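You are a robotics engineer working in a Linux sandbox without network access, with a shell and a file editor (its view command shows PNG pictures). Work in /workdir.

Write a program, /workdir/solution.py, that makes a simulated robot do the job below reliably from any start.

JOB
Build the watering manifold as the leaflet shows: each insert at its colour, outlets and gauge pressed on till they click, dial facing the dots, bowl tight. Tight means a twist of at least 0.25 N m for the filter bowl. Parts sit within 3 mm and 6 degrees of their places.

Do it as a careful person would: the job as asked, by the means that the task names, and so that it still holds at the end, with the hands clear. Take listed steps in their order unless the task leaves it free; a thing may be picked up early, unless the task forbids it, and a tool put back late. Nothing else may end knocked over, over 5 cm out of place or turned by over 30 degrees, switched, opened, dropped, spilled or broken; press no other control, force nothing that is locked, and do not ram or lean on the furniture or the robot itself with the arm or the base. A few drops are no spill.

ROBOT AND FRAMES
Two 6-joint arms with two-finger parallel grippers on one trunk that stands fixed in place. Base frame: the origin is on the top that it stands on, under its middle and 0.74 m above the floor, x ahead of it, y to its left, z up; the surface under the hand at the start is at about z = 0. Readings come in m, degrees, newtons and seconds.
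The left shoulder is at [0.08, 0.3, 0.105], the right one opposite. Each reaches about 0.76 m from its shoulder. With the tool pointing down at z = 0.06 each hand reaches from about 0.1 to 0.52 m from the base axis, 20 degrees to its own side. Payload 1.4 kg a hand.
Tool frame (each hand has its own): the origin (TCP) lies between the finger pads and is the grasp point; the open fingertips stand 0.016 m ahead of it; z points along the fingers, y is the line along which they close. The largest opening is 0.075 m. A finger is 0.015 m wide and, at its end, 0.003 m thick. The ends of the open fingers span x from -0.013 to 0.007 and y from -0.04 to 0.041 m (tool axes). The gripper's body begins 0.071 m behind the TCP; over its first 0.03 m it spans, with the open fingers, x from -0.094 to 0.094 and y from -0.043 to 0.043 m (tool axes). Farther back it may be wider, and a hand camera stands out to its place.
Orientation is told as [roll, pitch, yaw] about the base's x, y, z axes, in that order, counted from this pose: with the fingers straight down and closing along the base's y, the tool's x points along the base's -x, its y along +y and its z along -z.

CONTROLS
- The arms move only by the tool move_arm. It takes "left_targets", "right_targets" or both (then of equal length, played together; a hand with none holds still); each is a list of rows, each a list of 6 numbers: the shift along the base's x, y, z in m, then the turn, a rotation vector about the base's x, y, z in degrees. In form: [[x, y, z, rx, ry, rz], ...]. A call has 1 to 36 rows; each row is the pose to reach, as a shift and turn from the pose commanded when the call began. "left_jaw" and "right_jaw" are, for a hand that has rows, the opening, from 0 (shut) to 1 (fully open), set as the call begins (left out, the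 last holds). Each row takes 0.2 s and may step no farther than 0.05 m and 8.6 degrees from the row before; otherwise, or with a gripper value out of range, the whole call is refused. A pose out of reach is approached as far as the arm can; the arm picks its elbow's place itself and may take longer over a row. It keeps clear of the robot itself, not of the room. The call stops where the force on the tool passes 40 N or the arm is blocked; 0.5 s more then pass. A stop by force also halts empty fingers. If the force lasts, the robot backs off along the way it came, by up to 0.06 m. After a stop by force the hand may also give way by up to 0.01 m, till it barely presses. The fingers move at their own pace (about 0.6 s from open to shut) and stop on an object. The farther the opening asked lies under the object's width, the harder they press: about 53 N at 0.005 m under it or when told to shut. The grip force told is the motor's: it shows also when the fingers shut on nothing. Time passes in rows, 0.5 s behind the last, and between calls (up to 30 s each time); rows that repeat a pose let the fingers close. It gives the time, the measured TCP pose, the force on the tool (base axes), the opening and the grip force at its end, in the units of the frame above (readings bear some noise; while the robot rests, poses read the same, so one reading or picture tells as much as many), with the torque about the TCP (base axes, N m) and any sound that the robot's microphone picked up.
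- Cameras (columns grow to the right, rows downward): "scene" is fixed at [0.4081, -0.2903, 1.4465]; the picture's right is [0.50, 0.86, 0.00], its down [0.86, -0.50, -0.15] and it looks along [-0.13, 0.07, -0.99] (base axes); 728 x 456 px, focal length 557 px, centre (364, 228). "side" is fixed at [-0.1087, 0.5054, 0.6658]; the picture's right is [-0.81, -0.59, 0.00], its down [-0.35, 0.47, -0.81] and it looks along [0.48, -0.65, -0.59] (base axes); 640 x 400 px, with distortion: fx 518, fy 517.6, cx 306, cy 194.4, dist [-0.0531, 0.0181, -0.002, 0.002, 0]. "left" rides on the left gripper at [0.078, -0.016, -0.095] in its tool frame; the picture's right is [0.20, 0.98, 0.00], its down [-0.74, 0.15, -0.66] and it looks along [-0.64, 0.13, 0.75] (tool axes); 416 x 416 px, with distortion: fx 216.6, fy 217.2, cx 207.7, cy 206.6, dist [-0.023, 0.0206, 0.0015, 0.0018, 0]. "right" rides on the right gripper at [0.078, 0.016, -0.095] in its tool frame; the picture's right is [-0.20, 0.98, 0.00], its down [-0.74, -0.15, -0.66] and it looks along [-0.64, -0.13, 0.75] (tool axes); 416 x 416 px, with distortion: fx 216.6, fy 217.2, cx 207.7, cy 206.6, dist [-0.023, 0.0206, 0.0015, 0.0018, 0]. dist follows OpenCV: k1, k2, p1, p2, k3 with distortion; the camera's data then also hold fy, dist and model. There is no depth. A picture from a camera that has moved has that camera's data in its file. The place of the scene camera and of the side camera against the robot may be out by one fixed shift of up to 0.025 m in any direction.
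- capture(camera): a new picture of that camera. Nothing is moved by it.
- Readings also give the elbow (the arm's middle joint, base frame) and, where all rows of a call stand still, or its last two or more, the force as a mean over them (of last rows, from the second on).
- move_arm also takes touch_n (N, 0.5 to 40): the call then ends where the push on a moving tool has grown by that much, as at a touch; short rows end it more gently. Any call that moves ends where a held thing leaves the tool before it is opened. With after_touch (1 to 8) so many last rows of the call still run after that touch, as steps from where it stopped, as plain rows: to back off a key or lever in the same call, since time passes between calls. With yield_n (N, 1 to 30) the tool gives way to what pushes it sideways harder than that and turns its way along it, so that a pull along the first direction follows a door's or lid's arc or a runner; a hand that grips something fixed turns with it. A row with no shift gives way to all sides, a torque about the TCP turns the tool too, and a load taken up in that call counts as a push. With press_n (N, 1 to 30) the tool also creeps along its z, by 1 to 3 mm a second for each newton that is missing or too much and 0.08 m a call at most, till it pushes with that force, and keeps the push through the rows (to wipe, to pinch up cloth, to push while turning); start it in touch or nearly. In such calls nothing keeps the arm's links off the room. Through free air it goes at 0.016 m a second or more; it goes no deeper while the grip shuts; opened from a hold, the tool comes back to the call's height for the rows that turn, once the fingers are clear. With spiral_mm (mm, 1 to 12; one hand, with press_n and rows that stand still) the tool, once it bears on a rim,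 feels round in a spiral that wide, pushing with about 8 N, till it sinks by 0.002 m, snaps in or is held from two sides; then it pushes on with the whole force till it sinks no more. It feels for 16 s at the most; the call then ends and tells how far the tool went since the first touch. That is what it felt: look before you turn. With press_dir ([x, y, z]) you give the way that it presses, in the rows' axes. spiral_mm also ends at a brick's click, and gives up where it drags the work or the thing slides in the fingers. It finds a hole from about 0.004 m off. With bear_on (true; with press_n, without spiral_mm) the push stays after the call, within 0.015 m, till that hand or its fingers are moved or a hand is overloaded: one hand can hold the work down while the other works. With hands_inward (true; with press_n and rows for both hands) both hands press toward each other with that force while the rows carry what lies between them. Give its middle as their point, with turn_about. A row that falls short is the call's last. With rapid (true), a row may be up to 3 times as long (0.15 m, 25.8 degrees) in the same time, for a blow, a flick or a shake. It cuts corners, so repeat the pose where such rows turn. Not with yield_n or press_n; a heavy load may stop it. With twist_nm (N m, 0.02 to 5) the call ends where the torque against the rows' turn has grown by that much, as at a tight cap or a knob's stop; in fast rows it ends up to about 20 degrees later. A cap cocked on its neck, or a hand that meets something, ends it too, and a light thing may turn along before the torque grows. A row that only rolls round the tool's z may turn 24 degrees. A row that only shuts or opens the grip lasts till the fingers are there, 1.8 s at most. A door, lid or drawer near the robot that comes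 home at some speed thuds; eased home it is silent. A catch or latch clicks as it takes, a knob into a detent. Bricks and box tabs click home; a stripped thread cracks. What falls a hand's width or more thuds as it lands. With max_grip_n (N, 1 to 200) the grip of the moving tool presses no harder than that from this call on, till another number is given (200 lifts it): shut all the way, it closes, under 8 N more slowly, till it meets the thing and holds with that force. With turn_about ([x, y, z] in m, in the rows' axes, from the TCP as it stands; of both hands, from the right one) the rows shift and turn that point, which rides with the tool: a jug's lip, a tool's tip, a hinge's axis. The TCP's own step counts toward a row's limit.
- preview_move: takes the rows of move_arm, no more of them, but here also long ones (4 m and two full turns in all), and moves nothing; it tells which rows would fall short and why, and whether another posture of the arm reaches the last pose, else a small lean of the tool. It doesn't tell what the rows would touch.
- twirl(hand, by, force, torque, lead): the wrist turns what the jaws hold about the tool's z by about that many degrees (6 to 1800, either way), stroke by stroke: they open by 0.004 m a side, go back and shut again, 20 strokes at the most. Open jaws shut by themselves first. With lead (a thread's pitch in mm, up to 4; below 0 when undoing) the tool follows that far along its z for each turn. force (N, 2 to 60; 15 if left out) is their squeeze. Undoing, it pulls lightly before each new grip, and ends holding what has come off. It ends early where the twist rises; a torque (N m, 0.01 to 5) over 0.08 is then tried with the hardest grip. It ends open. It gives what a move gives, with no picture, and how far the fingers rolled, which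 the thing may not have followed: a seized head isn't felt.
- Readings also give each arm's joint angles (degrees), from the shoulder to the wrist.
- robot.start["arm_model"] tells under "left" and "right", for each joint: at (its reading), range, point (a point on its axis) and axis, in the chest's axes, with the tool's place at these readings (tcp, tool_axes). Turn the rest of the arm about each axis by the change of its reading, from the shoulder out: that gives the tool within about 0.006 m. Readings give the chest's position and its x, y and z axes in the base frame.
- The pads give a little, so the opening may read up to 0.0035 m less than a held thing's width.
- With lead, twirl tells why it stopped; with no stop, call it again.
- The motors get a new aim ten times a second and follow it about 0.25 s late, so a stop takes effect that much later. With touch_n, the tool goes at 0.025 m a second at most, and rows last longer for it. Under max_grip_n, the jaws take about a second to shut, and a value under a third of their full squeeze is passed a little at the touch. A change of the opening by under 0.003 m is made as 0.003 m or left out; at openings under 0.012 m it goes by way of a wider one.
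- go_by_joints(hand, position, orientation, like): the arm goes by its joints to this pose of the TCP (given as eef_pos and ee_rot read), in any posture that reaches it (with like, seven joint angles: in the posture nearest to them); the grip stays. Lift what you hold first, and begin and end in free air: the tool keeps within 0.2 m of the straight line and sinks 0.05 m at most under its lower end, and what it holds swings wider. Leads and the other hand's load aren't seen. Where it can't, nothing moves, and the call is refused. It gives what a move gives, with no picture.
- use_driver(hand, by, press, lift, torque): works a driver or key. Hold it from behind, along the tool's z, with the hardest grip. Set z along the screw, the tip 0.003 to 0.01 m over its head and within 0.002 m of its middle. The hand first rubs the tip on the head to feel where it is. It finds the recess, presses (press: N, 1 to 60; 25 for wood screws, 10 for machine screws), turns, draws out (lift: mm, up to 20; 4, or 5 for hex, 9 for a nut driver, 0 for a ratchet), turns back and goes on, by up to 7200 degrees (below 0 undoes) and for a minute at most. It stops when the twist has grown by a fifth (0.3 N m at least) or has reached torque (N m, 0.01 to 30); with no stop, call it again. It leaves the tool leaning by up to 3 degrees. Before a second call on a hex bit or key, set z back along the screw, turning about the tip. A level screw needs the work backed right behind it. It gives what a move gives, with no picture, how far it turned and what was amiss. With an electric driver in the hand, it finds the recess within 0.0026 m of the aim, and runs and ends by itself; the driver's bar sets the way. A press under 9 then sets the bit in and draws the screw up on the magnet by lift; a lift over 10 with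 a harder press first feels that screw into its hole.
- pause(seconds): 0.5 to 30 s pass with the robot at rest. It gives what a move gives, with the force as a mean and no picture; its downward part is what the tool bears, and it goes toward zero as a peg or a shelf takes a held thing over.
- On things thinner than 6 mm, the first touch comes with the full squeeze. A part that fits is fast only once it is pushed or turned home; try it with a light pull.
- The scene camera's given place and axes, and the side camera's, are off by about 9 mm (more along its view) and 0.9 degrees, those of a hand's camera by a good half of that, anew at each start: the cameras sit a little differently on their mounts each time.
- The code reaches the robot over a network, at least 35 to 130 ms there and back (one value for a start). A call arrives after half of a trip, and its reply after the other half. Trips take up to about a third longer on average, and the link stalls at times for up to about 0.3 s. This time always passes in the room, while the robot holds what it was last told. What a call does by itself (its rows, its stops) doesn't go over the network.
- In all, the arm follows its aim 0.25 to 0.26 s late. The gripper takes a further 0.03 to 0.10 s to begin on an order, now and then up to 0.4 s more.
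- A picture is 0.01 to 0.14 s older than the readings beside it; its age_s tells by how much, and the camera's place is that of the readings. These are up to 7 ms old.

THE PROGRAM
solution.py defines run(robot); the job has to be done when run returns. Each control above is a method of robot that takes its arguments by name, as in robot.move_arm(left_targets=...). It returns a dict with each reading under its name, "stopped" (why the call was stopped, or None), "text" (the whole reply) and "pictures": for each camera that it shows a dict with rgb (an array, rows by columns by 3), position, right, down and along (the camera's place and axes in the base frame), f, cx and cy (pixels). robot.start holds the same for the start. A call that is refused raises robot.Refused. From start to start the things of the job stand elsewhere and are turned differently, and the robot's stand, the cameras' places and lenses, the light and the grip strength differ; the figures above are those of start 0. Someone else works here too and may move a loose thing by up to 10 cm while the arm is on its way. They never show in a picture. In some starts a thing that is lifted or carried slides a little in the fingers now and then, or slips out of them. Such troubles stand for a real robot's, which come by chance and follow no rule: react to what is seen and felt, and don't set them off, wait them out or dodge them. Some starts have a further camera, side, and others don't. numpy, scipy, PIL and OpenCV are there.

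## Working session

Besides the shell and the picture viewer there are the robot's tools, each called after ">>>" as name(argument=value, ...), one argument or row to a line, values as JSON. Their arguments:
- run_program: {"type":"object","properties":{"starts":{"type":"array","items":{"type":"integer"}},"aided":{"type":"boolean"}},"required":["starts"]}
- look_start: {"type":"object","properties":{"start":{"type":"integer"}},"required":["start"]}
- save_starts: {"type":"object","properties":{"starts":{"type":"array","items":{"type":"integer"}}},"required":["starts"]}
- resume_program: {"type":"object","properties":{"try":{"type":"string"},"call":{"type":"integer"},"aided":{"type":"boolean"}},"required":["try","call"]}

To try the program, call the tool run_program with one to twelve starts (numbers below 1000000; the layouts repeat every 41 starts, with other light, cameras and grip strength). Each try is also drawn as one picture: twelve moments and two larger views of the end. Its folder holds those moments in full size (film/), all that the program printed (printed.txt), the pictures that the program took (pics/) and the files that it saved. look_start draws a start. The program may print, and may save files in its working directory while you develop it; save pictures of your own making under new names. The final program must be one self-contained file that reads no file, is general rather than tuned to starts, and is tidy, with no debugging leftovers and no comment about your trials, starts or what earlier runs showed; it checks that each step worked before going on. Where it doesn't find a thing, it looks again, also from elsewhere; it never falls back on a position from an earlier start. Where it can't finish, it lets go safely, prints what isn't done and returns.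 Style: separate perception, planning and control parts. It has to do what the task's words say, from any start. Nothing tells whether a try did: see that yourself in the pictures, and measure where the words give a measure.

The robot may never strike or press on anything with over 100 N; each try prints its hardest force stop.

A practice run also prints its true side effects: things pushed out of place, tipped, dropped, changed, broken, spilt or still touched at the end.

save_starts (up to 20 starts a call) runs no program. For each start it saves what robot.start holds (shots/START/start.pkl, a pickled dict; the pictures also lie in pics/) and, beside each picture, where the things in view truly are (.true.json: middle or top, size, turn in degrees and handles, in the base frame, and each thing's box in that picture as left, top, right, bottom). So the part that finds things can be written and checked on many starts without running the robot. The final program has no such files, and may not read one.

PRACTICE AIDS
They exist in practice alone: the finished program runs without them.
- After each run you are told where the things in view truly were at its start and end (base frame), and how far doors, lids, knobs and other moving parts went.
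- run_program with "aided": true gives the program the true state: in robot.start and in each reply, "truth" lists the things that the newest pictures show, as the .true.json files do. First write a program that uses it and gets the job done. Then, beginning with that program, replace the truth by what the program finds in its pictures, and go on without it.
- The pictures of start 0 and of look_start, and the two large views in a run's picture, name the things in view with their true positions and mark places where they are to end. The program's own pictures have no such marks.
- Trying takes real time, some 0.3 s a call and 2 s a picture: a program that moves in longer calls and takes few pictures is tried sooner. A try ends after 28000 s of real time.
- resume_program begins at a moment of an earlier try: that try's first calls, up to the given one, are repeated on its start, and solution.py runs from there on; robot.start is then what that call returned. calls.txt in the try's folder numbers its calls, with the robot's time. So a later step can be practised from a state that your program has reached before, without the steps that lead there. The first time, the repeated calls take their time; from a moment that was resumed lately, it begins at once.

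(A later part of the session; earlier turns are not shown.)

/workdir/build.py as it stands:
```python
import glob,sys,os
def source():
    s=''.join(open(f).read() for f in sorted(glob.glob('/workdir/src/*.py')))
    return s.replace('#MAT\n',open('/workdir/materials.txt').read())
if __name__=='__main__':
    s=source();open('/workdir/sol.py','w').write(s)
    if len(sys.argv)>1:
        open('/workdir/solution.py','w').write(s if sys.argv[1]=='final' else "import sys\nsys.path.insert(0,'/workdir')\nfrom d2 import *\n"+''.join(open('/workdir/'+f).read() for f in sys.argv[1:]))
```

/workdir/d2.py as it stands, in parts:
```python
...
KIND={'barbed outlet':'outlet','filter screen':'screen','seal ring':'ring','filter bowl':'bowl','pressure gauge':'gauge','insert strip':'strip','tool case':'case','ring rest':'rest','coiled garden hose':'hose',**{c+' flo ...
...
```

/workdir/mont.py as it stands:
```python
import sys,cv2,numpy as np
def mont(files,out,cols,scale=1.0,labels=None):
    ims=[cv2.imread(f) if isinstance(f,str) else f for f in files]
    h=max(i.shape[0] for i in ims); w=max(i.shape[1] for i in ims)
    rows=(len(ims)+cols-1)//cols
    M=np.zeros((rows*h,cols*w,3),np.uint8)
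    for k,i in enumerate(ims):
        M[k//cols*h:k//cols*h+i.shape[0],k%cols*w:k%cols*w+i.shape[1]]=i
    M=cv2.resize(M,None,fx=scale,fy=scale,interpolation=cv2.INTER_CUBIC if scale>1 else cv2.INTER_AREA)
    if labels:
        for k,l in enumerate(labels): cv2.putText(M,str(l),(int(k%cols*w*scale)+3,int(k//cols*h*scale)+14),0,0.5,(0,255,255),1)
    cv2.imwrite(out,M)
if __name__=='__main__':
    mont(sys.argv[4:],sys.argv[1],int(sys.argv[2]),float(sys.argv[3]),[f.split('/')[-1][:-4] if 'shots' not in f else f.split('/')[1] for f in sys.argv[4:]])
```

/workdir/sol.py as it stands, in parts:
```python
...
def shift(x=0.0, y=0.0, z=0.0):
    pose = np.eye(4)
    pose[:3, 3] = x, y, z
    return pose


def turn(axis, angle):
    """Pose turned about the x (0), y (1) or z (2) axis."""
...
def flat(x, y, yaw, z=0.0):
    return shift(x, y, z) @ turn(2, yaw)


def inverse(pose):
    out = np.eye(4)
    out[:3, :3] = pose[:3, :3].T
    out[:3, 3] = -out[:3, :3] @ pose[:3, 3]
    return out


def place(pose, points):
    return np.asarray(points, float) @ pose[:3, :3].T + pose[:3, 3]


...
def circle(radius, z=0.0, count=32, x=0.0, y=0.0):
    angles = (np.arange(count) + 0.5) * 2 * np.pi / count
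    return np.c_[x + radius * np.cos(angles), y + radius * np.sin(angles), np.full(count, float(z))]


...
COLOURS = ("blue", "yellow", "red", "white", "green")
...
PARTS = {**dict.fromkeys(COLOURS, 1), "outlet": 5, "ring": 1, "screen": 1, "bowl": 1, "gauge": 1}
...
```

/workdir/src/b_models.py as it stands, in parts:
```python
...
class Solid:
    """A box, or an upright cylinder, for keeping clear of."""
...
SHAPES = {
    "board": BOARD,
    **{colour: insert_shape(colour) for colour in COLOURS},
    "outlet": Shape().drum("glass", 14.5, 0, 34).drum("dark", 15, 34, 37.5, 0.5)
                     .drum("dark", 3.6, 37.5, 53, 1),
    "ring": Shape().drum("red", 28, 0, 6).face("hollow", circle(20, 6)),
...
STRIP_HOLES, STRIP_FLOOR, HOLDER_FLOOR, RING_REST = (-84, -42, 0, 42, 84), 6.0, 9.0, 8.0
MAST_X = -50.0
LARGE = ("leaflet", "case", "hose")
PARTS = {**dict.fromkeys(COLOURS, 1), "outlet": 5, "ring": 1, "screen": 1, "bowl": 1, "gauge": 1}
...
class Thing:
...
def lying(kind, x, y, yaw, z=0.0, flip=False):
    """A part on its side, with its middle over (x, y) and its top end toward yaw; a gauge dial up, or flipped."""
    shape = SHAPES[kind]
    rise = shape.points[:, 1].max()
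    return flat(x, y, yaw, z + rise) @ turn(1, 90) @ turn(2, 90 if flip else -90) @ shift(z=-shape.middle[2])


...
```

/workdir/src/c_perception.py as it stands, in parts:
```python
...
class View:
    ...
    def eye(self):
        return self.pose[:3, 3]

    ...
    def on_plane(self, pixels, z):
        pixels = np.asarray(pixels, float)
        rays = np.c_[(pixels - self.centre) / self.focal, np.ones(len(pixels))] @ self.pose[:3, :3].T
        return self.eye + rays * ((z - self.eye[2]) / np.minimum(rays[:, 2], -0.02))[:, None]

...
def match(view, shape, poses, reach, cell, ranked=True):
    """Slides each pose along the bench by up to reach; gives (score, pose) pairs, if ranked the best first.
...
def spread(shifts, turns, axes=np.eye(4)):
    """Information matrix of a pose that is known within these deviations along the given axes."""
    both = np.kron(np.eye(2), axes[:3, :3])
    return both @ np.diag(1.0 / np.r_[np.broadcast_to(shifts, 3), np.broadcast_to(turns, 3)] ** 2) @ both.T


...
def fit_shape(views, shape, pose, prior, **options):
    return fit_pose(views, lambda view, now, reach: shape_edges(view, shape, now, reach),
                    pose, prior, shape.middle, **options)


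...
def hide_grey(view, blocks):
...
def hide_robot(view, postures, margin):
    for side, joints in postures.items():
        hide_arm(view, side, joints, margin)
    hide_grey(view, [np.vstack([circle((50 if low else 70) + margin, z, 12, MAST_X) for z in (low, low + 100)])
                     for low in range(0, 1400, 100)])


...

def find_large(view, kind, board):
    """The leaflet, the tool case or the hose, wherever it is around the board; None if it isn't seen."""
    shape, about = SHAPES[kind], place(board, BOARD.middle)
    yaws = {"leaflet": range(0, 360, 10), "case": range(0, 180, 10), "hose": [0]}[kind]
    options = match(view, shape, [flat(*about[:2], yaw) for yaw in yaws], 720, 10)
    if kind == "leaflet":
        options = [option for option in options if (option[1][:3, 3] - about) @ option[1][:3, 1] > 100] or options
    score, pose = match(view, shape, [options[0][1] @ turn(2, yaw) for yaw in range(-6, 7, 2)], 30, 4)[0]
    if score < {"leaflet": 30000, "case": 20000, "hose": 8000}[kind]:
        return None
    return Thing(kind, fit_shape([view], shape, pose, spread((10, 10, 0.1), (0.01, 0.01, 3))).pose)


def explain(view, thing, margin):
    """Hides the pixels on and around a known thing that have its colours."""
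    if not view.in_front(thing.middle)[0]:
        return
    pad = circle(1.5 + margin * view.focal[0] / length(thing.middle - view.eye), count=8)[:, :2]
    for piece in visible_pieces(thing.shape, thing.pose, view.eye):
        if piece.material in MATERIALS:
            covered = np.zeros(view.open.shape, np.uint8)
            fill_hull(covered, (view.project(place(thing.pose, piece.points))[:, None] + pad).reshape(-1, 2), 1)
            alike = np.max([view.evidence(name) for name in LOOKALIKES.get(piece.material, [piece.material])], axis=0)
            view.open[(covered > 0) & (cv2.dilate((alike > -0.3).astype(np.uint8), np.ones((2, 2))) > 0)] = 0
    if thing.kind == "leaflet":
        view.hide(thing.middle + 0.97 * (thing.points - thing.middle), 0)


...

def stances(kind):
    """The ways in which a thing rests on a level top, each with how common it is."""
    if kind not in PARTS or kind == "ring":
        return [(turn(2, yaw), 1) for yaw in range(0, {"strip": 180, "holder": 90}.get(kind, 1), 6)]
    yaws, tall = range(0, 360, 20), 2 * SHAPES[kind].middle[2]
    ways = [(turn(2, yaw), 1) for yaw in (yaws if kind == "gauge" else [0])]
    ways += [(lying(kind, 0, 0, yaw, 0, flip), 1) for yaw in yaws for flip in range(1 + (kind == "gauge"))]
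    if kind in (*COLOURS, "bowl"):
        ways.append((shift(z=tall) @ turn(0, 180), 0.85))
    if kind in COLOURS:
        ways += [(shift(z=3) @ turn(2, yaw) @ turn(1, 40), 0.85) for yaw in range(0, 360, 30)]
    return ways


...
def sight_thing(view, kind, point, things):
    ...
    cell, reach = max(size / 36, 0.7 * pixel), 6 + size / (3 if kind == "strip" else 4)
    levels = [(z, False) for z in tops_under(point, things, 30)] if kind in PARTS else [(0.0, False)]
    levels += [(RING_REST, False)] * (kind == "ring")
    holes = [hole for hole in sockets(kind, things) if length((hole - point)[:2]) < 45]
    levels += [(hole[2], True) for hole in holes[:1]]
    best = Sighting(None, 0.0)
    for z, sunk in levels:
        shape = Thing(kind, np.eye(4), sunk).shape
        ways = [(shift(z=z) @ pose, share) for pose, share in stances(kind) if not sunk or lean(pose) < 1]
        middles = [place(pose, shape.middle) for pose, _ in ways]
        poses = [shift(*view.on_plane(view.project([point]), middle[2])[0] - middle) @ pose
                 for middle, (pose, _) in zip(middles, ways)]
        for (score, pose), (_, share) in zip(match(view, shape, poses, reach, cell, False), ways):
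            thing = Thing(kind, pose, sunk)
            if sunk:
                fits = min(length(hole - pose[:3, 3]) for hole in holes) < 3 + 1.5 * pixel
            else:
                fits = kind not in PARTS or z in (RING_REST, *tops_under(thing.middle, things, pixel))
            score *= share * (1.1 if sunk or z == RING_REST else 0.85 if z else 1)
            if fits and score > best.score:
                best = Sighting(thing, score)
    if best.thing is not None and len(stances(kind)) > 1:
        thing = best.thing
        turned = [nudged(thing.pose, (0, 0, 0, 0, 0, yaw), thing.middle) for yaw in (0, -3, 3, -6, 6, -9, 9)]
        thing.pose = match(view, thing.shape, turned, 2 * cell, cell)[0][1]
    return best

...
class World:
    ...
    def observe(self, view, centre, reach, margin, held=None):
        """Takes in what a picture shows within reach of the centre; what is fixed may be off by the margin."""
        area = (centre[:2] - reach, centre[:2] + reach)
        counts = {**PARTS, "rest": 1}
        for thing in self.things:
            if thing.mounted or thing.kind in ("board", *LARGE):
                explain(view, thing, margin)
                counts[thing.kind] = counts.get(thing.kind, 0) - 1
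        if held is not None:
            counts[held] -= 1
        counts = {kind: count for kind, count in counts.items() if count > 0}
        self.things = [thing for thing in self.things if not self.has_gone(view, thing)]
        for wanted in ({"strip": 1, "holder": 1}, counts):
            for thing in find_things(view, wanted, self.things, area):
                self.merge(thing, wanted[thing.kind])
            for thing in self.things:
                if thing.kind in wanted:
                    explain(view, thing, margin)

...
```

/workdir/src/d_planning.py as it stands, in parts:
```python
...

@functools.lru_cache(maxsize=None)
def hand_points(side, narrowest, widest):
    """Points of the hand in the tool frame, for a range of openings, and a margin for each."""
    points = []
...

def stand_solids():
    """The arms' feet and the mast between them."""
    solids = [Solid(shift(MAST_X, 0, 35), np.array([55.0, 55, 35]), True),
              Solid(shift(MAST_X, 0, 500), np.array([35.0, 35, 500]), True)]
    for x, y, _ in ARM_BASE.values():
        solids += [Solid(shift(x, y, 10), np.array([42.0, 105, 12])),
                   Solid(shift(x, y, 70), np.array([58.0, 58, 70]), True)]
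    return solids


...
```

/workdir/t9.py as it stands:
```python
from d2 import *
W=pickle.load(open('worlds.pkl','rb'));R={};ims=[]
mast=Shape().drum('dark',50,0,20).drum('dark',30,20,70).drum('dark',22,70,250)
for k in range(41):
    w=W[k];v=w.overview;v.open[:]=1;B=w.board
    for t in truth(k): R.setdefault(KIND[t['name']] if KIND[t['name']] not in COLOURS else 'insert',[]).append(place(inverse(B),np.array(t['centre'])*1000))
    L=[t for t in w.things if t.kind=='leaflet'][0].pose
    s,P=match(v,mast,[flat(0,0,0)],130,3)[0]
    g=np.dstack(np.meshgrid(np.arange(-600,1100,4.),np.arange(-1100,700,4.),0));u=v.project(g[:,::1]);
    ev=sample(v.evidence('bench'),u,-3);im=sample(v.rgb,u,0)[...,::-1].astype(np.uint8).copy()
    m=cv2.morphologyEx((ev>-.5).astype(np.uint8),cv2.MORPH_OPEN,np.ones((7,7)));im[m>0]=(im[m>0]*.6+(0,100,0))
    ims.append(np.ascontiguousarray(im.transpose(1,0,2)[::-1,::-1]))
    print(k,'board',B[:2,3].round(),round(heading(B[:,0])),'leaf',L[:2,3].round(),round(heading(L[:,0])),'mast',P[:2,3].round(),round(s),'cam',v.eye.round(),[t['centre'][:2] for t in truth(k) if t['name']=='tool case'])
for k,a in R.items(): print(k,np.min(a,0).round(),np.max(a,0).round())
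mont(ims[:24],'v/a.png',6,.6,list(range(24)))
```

View /workdir/v/a.png

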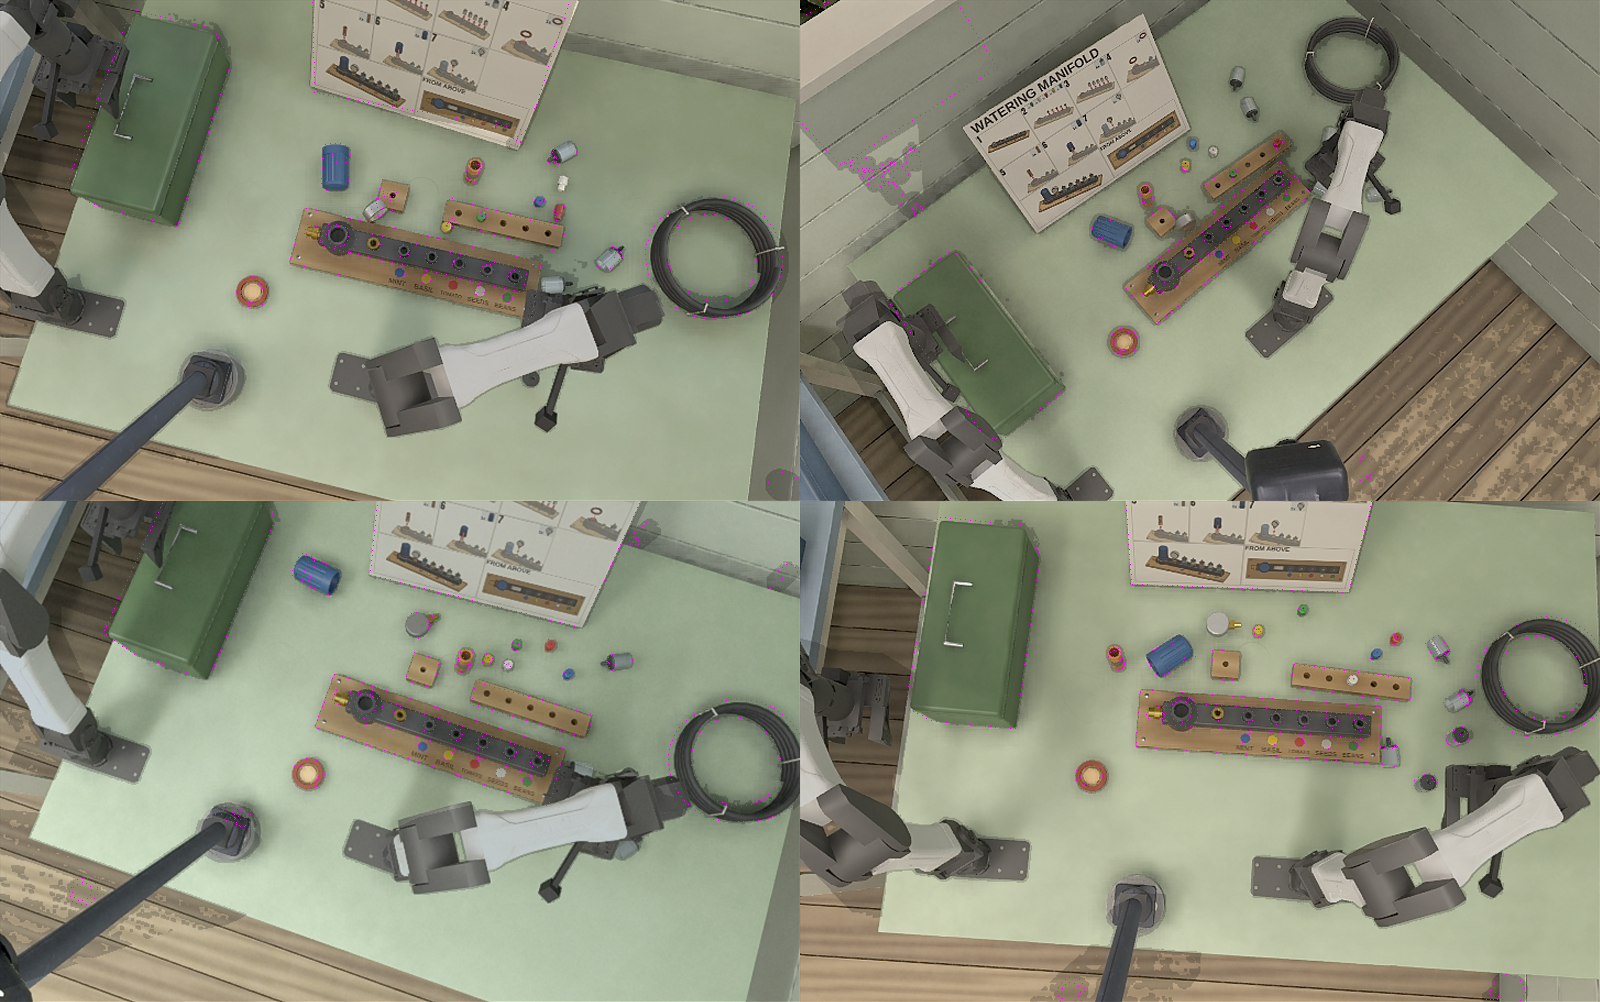

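```bash
cd /workdir; sed -i "s/KIND\[t\['name'\]\] if KIND\[t\['name'\]\] not in COLOURS/KIND.get(t['name'],t['name']) if KIND.get(t['name']) not in COLOURS/" t9.py; python3 t9.py | tail -38 | cut -c1-100
```

```text
14 board [357.  11.] 0 leaf [382. 283.] -1 mast [-21. -27.] 15625 cam [ 464. -142. 1007.] []
15 board [ 337. -383.] -90 leaf [ 587. -239.] -85 mast [-6. -9.] 14095 cam [ 362. -146. 1112.] [[0.4
16 board [ 332. -380.] -91 leaf [ 614. -257.] -92 mast [-6.  0.] 11650 cam [  36.  105. 1117.] [[0.4
17 board [ 346. -351.] -91 leaf [ 603. -294.] -90 mast [ 3. 24.] 15758 cam [ 394. -222. 1118.] [[0.4
18 board [ 317. -363.] -89 leaf [ 586. -265.] -85 mast [18.  6.] 7240 cam [  96. -295. 1112.] [[0.42
19 board [ 343. -338.] -90 leaf [ 600. -138.] -97 mast [-3. 33.] 1593 cam [ 174.   12. 1049.] [[0.47
20 board [ 335. -380.] -90 leaf [ 582. -268.] -94 mast [-9. -9.] 9299 cam [ 387. -426. 1154.] [[0.47
21 board [ 334. -275.] -90 leaf [ 578. -223.] -89 mast [-9.  0.] 2011 cam [  77. -435. 1038.] [[0.47
22 board [ 362. -383.] -89 leaf [ 624. -365.] -84 mast [ 15. -12.] 11052 cam [  49.   66. 1114.] [[0
23 board [ 350. -271.] -90 leaf [ 597. -223.] -95 mast [6. 3.] 7636 cam [-10. -27. 960.] [[0.47, 0.3
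24 board [ 352. -277.] -91 leaf [ 598. -136.] -88 mast [12.  0.] 11964 cam [ 141.  -65. 1079.] [[0.4
25 board [ 344. -368.] -89 leaf [ 591. -315.] -90 mast [-3.  3.] 5800 cam [ 115.  -87. 1129.] [[0.47
26 board [ 353. -287.] -90 leaf [ 621. -221.] -85 mast [  6. -12.] 15394 cam [ 506. -163. 1177.] [[0
27 board [ 333. -379.] -90 leaf [ 595. -321.] -91 mast [-126.  117.] 14979 cam [ -87. -219. 1476.] [
28 board [ 340. -291.] -89 leaf [ 582. -101.] -89 mast [ -3. -21.] 10397 cam [ 140. -113. 1075.] [[0
29 board [ 350. -328.] -90 leaf [ 607. -282.] -96 mast [ 9. -3.] 12066 cam [  98.    0. 1067.] [[0.4
30 board [ 313. -351.] -90 leaf [ 589. -360.] -91 mast [18. 21.] 6190 cam [  99. -285. 1127.] [[0.42
31 board [ 354. -272.] -89 leaf [ 621. -211.] -84 mast [ 6. -3.] 7239 cam [ 181. -359. 1030.] [[0.47
32 board [ 342. -260.] -90 leaf [619. -89.] -87 mast [ 0. 15.] 10647 cam [  77. -111. 1056.] [[0.47,
33 board [ 360. -290.] -90 leaf [ 621. -248.] -92 mast [ 12. -15.] 5264 cam [ 163. -447. 1042.] [[0.
34 board [ 340. -268.] -90 leaf [ 574. -195.] -97 mast [-3.  6.] 11447 cam [ 101.  -71. 1145.] [[0.4
35 board [ 345. -265.] -89 leaf [589. -62.] -97 mast [-3.  6.] 10601 cam [ 152.  128. 1017.] [[0.47,
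36 board [ 353. -368.] -90 leaf [ 580. -260.] -92 mast [6. 6.] 3979 cam [ 118. -515. 1045.] [[0.47, 
37 board [ 343. -288.] -89 leaf [ 588. -262.] -89 mast [ -3. -18.] 9546 cam [  -3.  151. 1085.] [[0.
38 board [ 302. -306.] -91 leaf [ 549. -185.] -94 mast [12. 18.] 8267 cam [  52. -217. 1145.] [[0.42
39 board [ 334. -274.] -90 leaf [ 612. -248.] -89 mast [-9.  0.] 3123 cam [ 198. -501. 1015.] [[0.47
40 board [ 363. -244.] -90 leaf [ 624. -117.] -88 mast [15. 27.] 12243 cam [ 116.  -62. 1151.] [[0.4
insert [-146.  -70.    8.] [260. 243.  20.]
screen [-500. -222.   35.] [ 78. 210.  35.]
ring [-433. -171.   11.] [-239.  110.   11.]
outlet [  59. -225.   15.] [369. 331.  27.]
bowl [-441.   68.   25.] [-213.  240.   25.]
gauge [-280.   42.   10.] [-69. 216.  34.]
case [-620.  102.   58.] [-558.  150.   58.]
strip [46. 66.  9.] [123. 145.   9.]
rest [-433. -112.    6.] [-318.  108.    6.]
hose [421. 114.  32.] [453. 128.  32.]
leaflet [ 44. 398. 133.] [ 44. 398. 133.]
```

View /workdir/v/a.png

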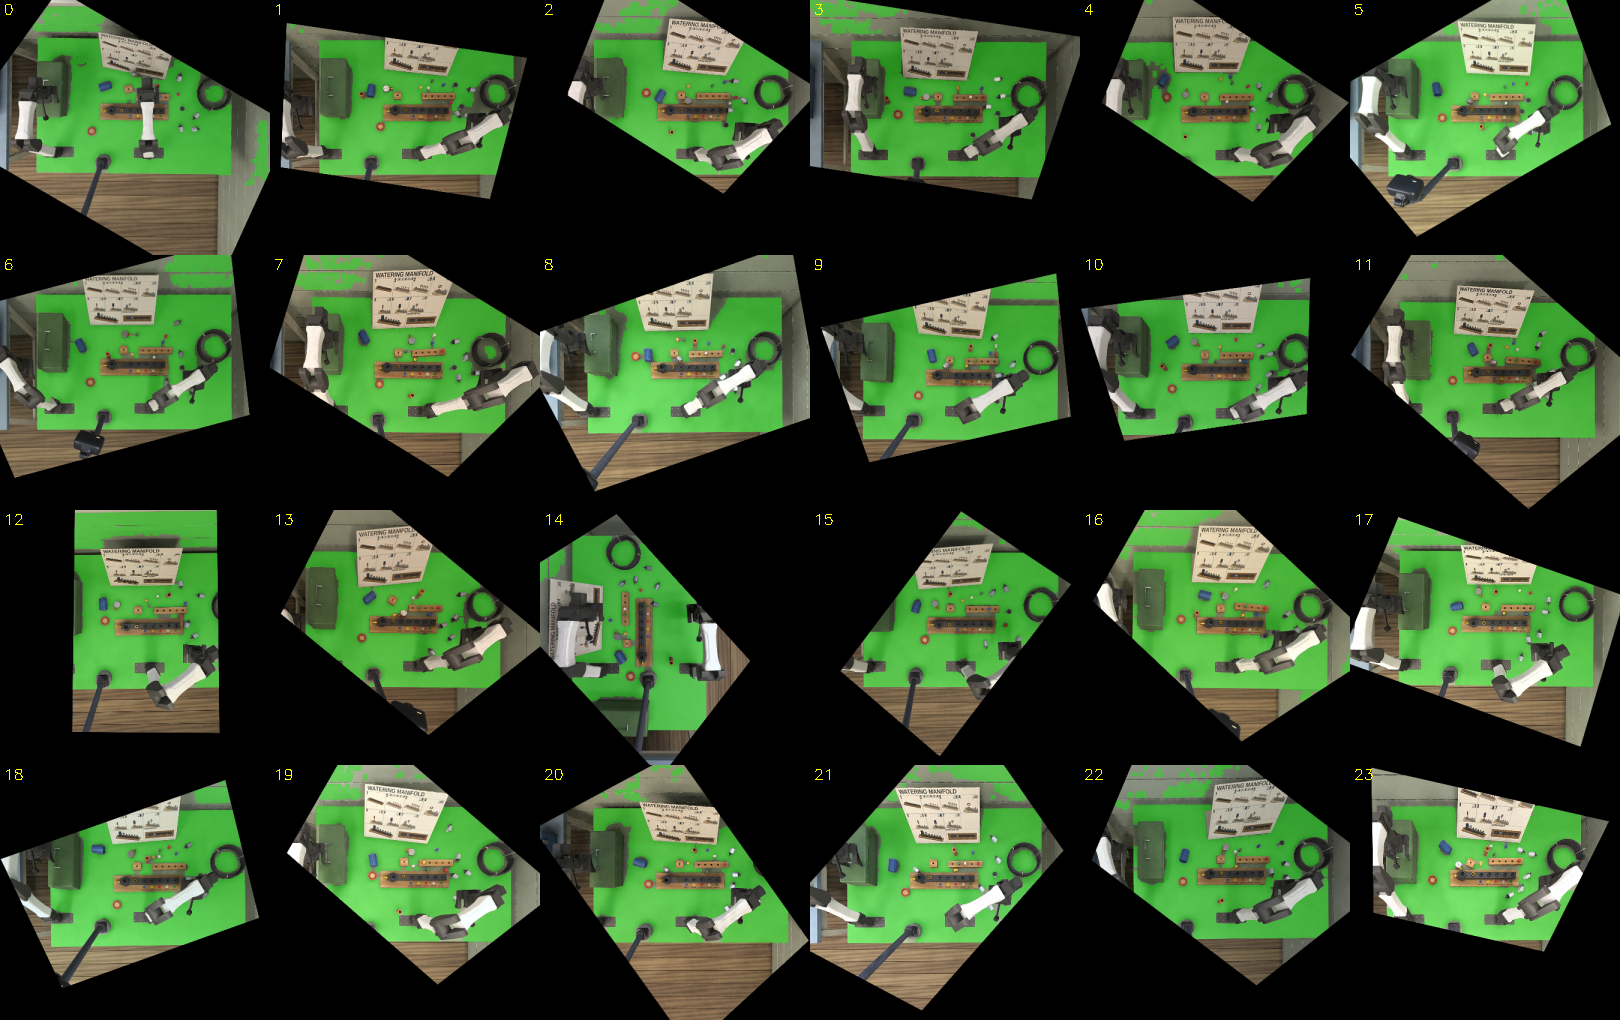

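```bash
cd /workdir; python3 -c "
from d2 import *
from collections import defaultdict
R=defaultdict(list)
for k in range(41):
    T={}
    for cam in('scene','side','right','left'):
        try:
            for t in json.load(open(f'shots/{k}/pics/000_{cam}.true.json'))['things']: T[(t['name'],tuple(t['centre']))]=t
        except FileNotFoundError: pass
    for t in T.values():
        kind=KIND.get(t['name'])
        if kind in PARTS: R[('insert' if kind in COLOURS else kind,t['tilt'],round(t['centre'][2]*1000))].append(k)
for key in sorted(R): print(key,len(R[key]),sorted(set(R[key])) if len(R[key])<12 else '')
"
```

```text
('bowl', 91, 25) 41 
('gauge', 0, 34) 9 [5, 8, 9, 11, 20, 21, 24, 26, 29]
('gauge', 67, 17) 1 [0]
('gauge', 90, 10) 29 
('gauge', 100, 16) 1 [23]
('gauge', 101, 19) 1 [13]
('insert', 0, 14) 151 
('insert', 0, 20) 39 
('insert', 36, 14) 1 [36]
('insert', 90, 8) 12 
('insert', 90, 9) 2 [24, 30]
('outlet', 0, 27) 33 
('outlet', 88, 16) 2 [2, 14]
('outlet', 89, 15) 2 [3, 4]
('outlet', 90, 15) 168 
('ring', 0, 11) 41 
('screen', 0, 35) 41 
```

```bash
cd /workdir; python3 - <<'EOF'
p='src/b_models.py';s=open(p).read()
s=s.replace('''MAST_X = -50.0
''','''MAST = np.linspace((0, 0, 0), (-125, 0, 640), 9)
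WORK_AREA = np.array([(-620.0, -340), (520, 440)])      # in the board's frame; walls may stand past its high ends
''')
open(p,'w').write(s)

p='src/c_perception.py';s=open(p).read()
s=s.replace('''    hide_grey(view, [np.vstack([circle((50 if low else 70) + margin, z, 12, MAST_X) for z in (low, low + 100)])
                     for low in range(0, 1400, 100)])''','''    ring = circle(55 + margin, count=12)
    hide_grey(view, [np.vstack([low + ring, high + ring]) for low, high in zip(MAST, MAST[1:])])


def hide_surroundings(view, board):
    """Hides what lies beyond the work area."""
    rows, columns = np.nonzero(view.open)
    ground = place(inverse(board), view.on_plane(np.c_[columns, rows], 20))[:, :2]
    view.open[rows, columns] = ((ground > WORK_AREA[0]) & (ground < WORK_AREA[1])).all(1)''')
i=s.index('def find_large');j=s.index('def explain')
s=s[:i]+'''def find_large(view, kind, board):
    """The leaflet behind the board, or the tool case or the hose beside it; None if it isn't seen."""
    shape = SHAPES[kind]
    ahead, reach, yaws, least = {"leaflet": (220, 280, range(-30, 31, 10), 30000), "hose": (0, 620, [0], 8000),
                                 "case": (0, 720, range(0, 180, 10), 20000)}[kind]
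    _, pose = match(view, shape, [board @ flat(0, ahead, yaw) for yaw in yaws], reach, 10)[0]
    score, pose = match(view, shape, [pose @ turn(2, yaw) for yaw in range(-6, 7, 2)], 30, 4)[0]
    if score < least:
        return None
    return Thing(kind, fit_shape([view], shape, pose, spread((10, 10, 0.1), (0.01, 0.01, 3))).pose)


'''+s[j:]
s=s.replace('''        area = (centre[:2] - reach, centre[:2] + reach)
''','''        area = (centre[:2] - reach, centre[:2] + reach)
        hide_surroundings(view, self.board)
''')
s=s.replace('''    ways += [(lying(kind, 0, 0, yaw, 0, flip), 1) for yaw in yaws for flip in range(1 + (kind == "gauge"))]
    if kind in (*COLOURS, "bowl"):
        ways.append((shift(z=tall) @ turn(0, 180), 0.85))
    if kind in COLOURS:
        ways += [(shift(z=3) @ turn(2, yaw) @ turn(1, 40), 0.85) for yaw in range(0, 360, 30)]''','''    ways += [(lying(kind, 0, 0, yaw, 0, flip), 0.8 if kind in COLOURS else 1)
             for yaw in yaws for flip in range(1 + (kind == "gauge"))]
    if kind in (*COLOURS, "bowl"):
        ways.append((shift(z=tall) @ turn(0, 180), 0.5))
    if kind in COLOURS:
        ways += [(shift(z=3) @ turn(2, yaw) @ turn(1, 40), 0.6) for yaw in range(0, 360, 30)]''')
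s=s.replace('''def stances(kind):
    """The ways in which a thing rests on a level top, each with how common it is."""''','''@functools.lru_cache(maxsize=None)
def stances(kind):
    """The ways in which a thing rests on a level top, each with how likely it is."""''')
s=s.replace('''            score *= share * (1.1 if sunk or z == RING_REST else 0.85 if z else 1)''','''            score *= (likely * (1.1 if sunk or z == RING_REST else 0.85 if z else 1)) ** min(pixel / 2, 1)''')
s=s.replace("for (score, pose), (_, share) in zip(match","for (score, pose), (_, likely) in zip(match").replace("ways = [(shift(z=z) @ pose, share) for pose, share in stances","ways = [(shift(z=z) @ pose, likely) for pose, likely in stances")
open(p,'w').write(s)

p='src/d_planning.py';s=open(p).read()
s=s.replace('''def stand_solids():
    """The arms' feet and the mast between them."""
    solids = [Solid(shift(MAST_X, 0, 35), np.array([55.0, 55, 35]), True),
              Solid(shift(MAST_X, 0, 500), np.array([35.0, 35, 500]), True)]''','''def fixed_solids(board):
    """The walls, the arms' feet and the mast between them."""
    solids = [Solid(shift(*point), np.array([radius, radius, 45.0]), True)
              for point, radius in zip(MAST, (55, 40, 40, 40, 40, 40, 40, 90, 90))]
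    solids += [Solid(board @ shift(*(WORK_AREA[1] + 130) * side), np.array([*(2000 - 1900 * side), 2000.0]))
               for side in np.eye(2)]''')
open(p,'w').write(s)
EOF
python3 build.py; OMP_NUM_THREADS=1 python3 t8.py
```

```text
1 2.1s  -outlet
0 2.3s no strip  -blue -yellow -white -screen -outlet -gauge FALSE outlet
3 2.1s  -outlet -outlet
2 2.5s  -outlet -outlet FALSE outlet
4 2.3s  -outlet
5 2.3s  -outlet -outlet -outlet ~gauge(90/0)
6 2.3s  -outlet
7 2.2s  ~red(0/0) -outlet
9 2.2s  ~white(0/90) -outlet -outlet -outlet
8 2.4s  -outlet -outlet -outlet -outlet
11 2.1s  -outlet -outlet -outlet ~gauge(90/0)
10 2.6s  -outlet -outlet
12 2.2s  -outlet
13 2.7s  -outlet ~gauge(90/101)
14 2.2s 
15 2.0s  -outlet
16 2.6s  -outlet -outlet
17 2.1s 
18 2.1s  -outlet -outlet -outlet -outlet
19 2.2s  -screen -outlet
20 2.2s  -outlet -outlet -outlet
21 2.3s  ~red(0/0) ~green(0/0) -outlet -outlet -outlet
22 2.0s  -white -outlet -outlet FALSE white
23 2.3s  ~yellow(0/90) ~gauge(90/100)
24 2.5s  -outlet
25 2.0s  -outlet
26 2.3s  -outlet FALSE outlet
27 2.2s  -yellow -green -screen -gauge
28 2.2s  ~red(0/0) -outlet
29 2.2s  -outlet -outlet
31 2.0s  -outlet
30 2.4s  -screen -outlet -outlet -outlet FALSE outlet FALSE outlet
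32 2.2s 
33 2.1s  -outlet FALSE outlet
34 2.1s  -outlet
35 2.2s  -outlet
37 2.0s  -white -outlet FALSE white
36 2.6s  ~white(0/36) -green -outlet -outlet
38 2.2s  -outlet -outlet
39 2.1s  -outlet
40 2.0s 
```

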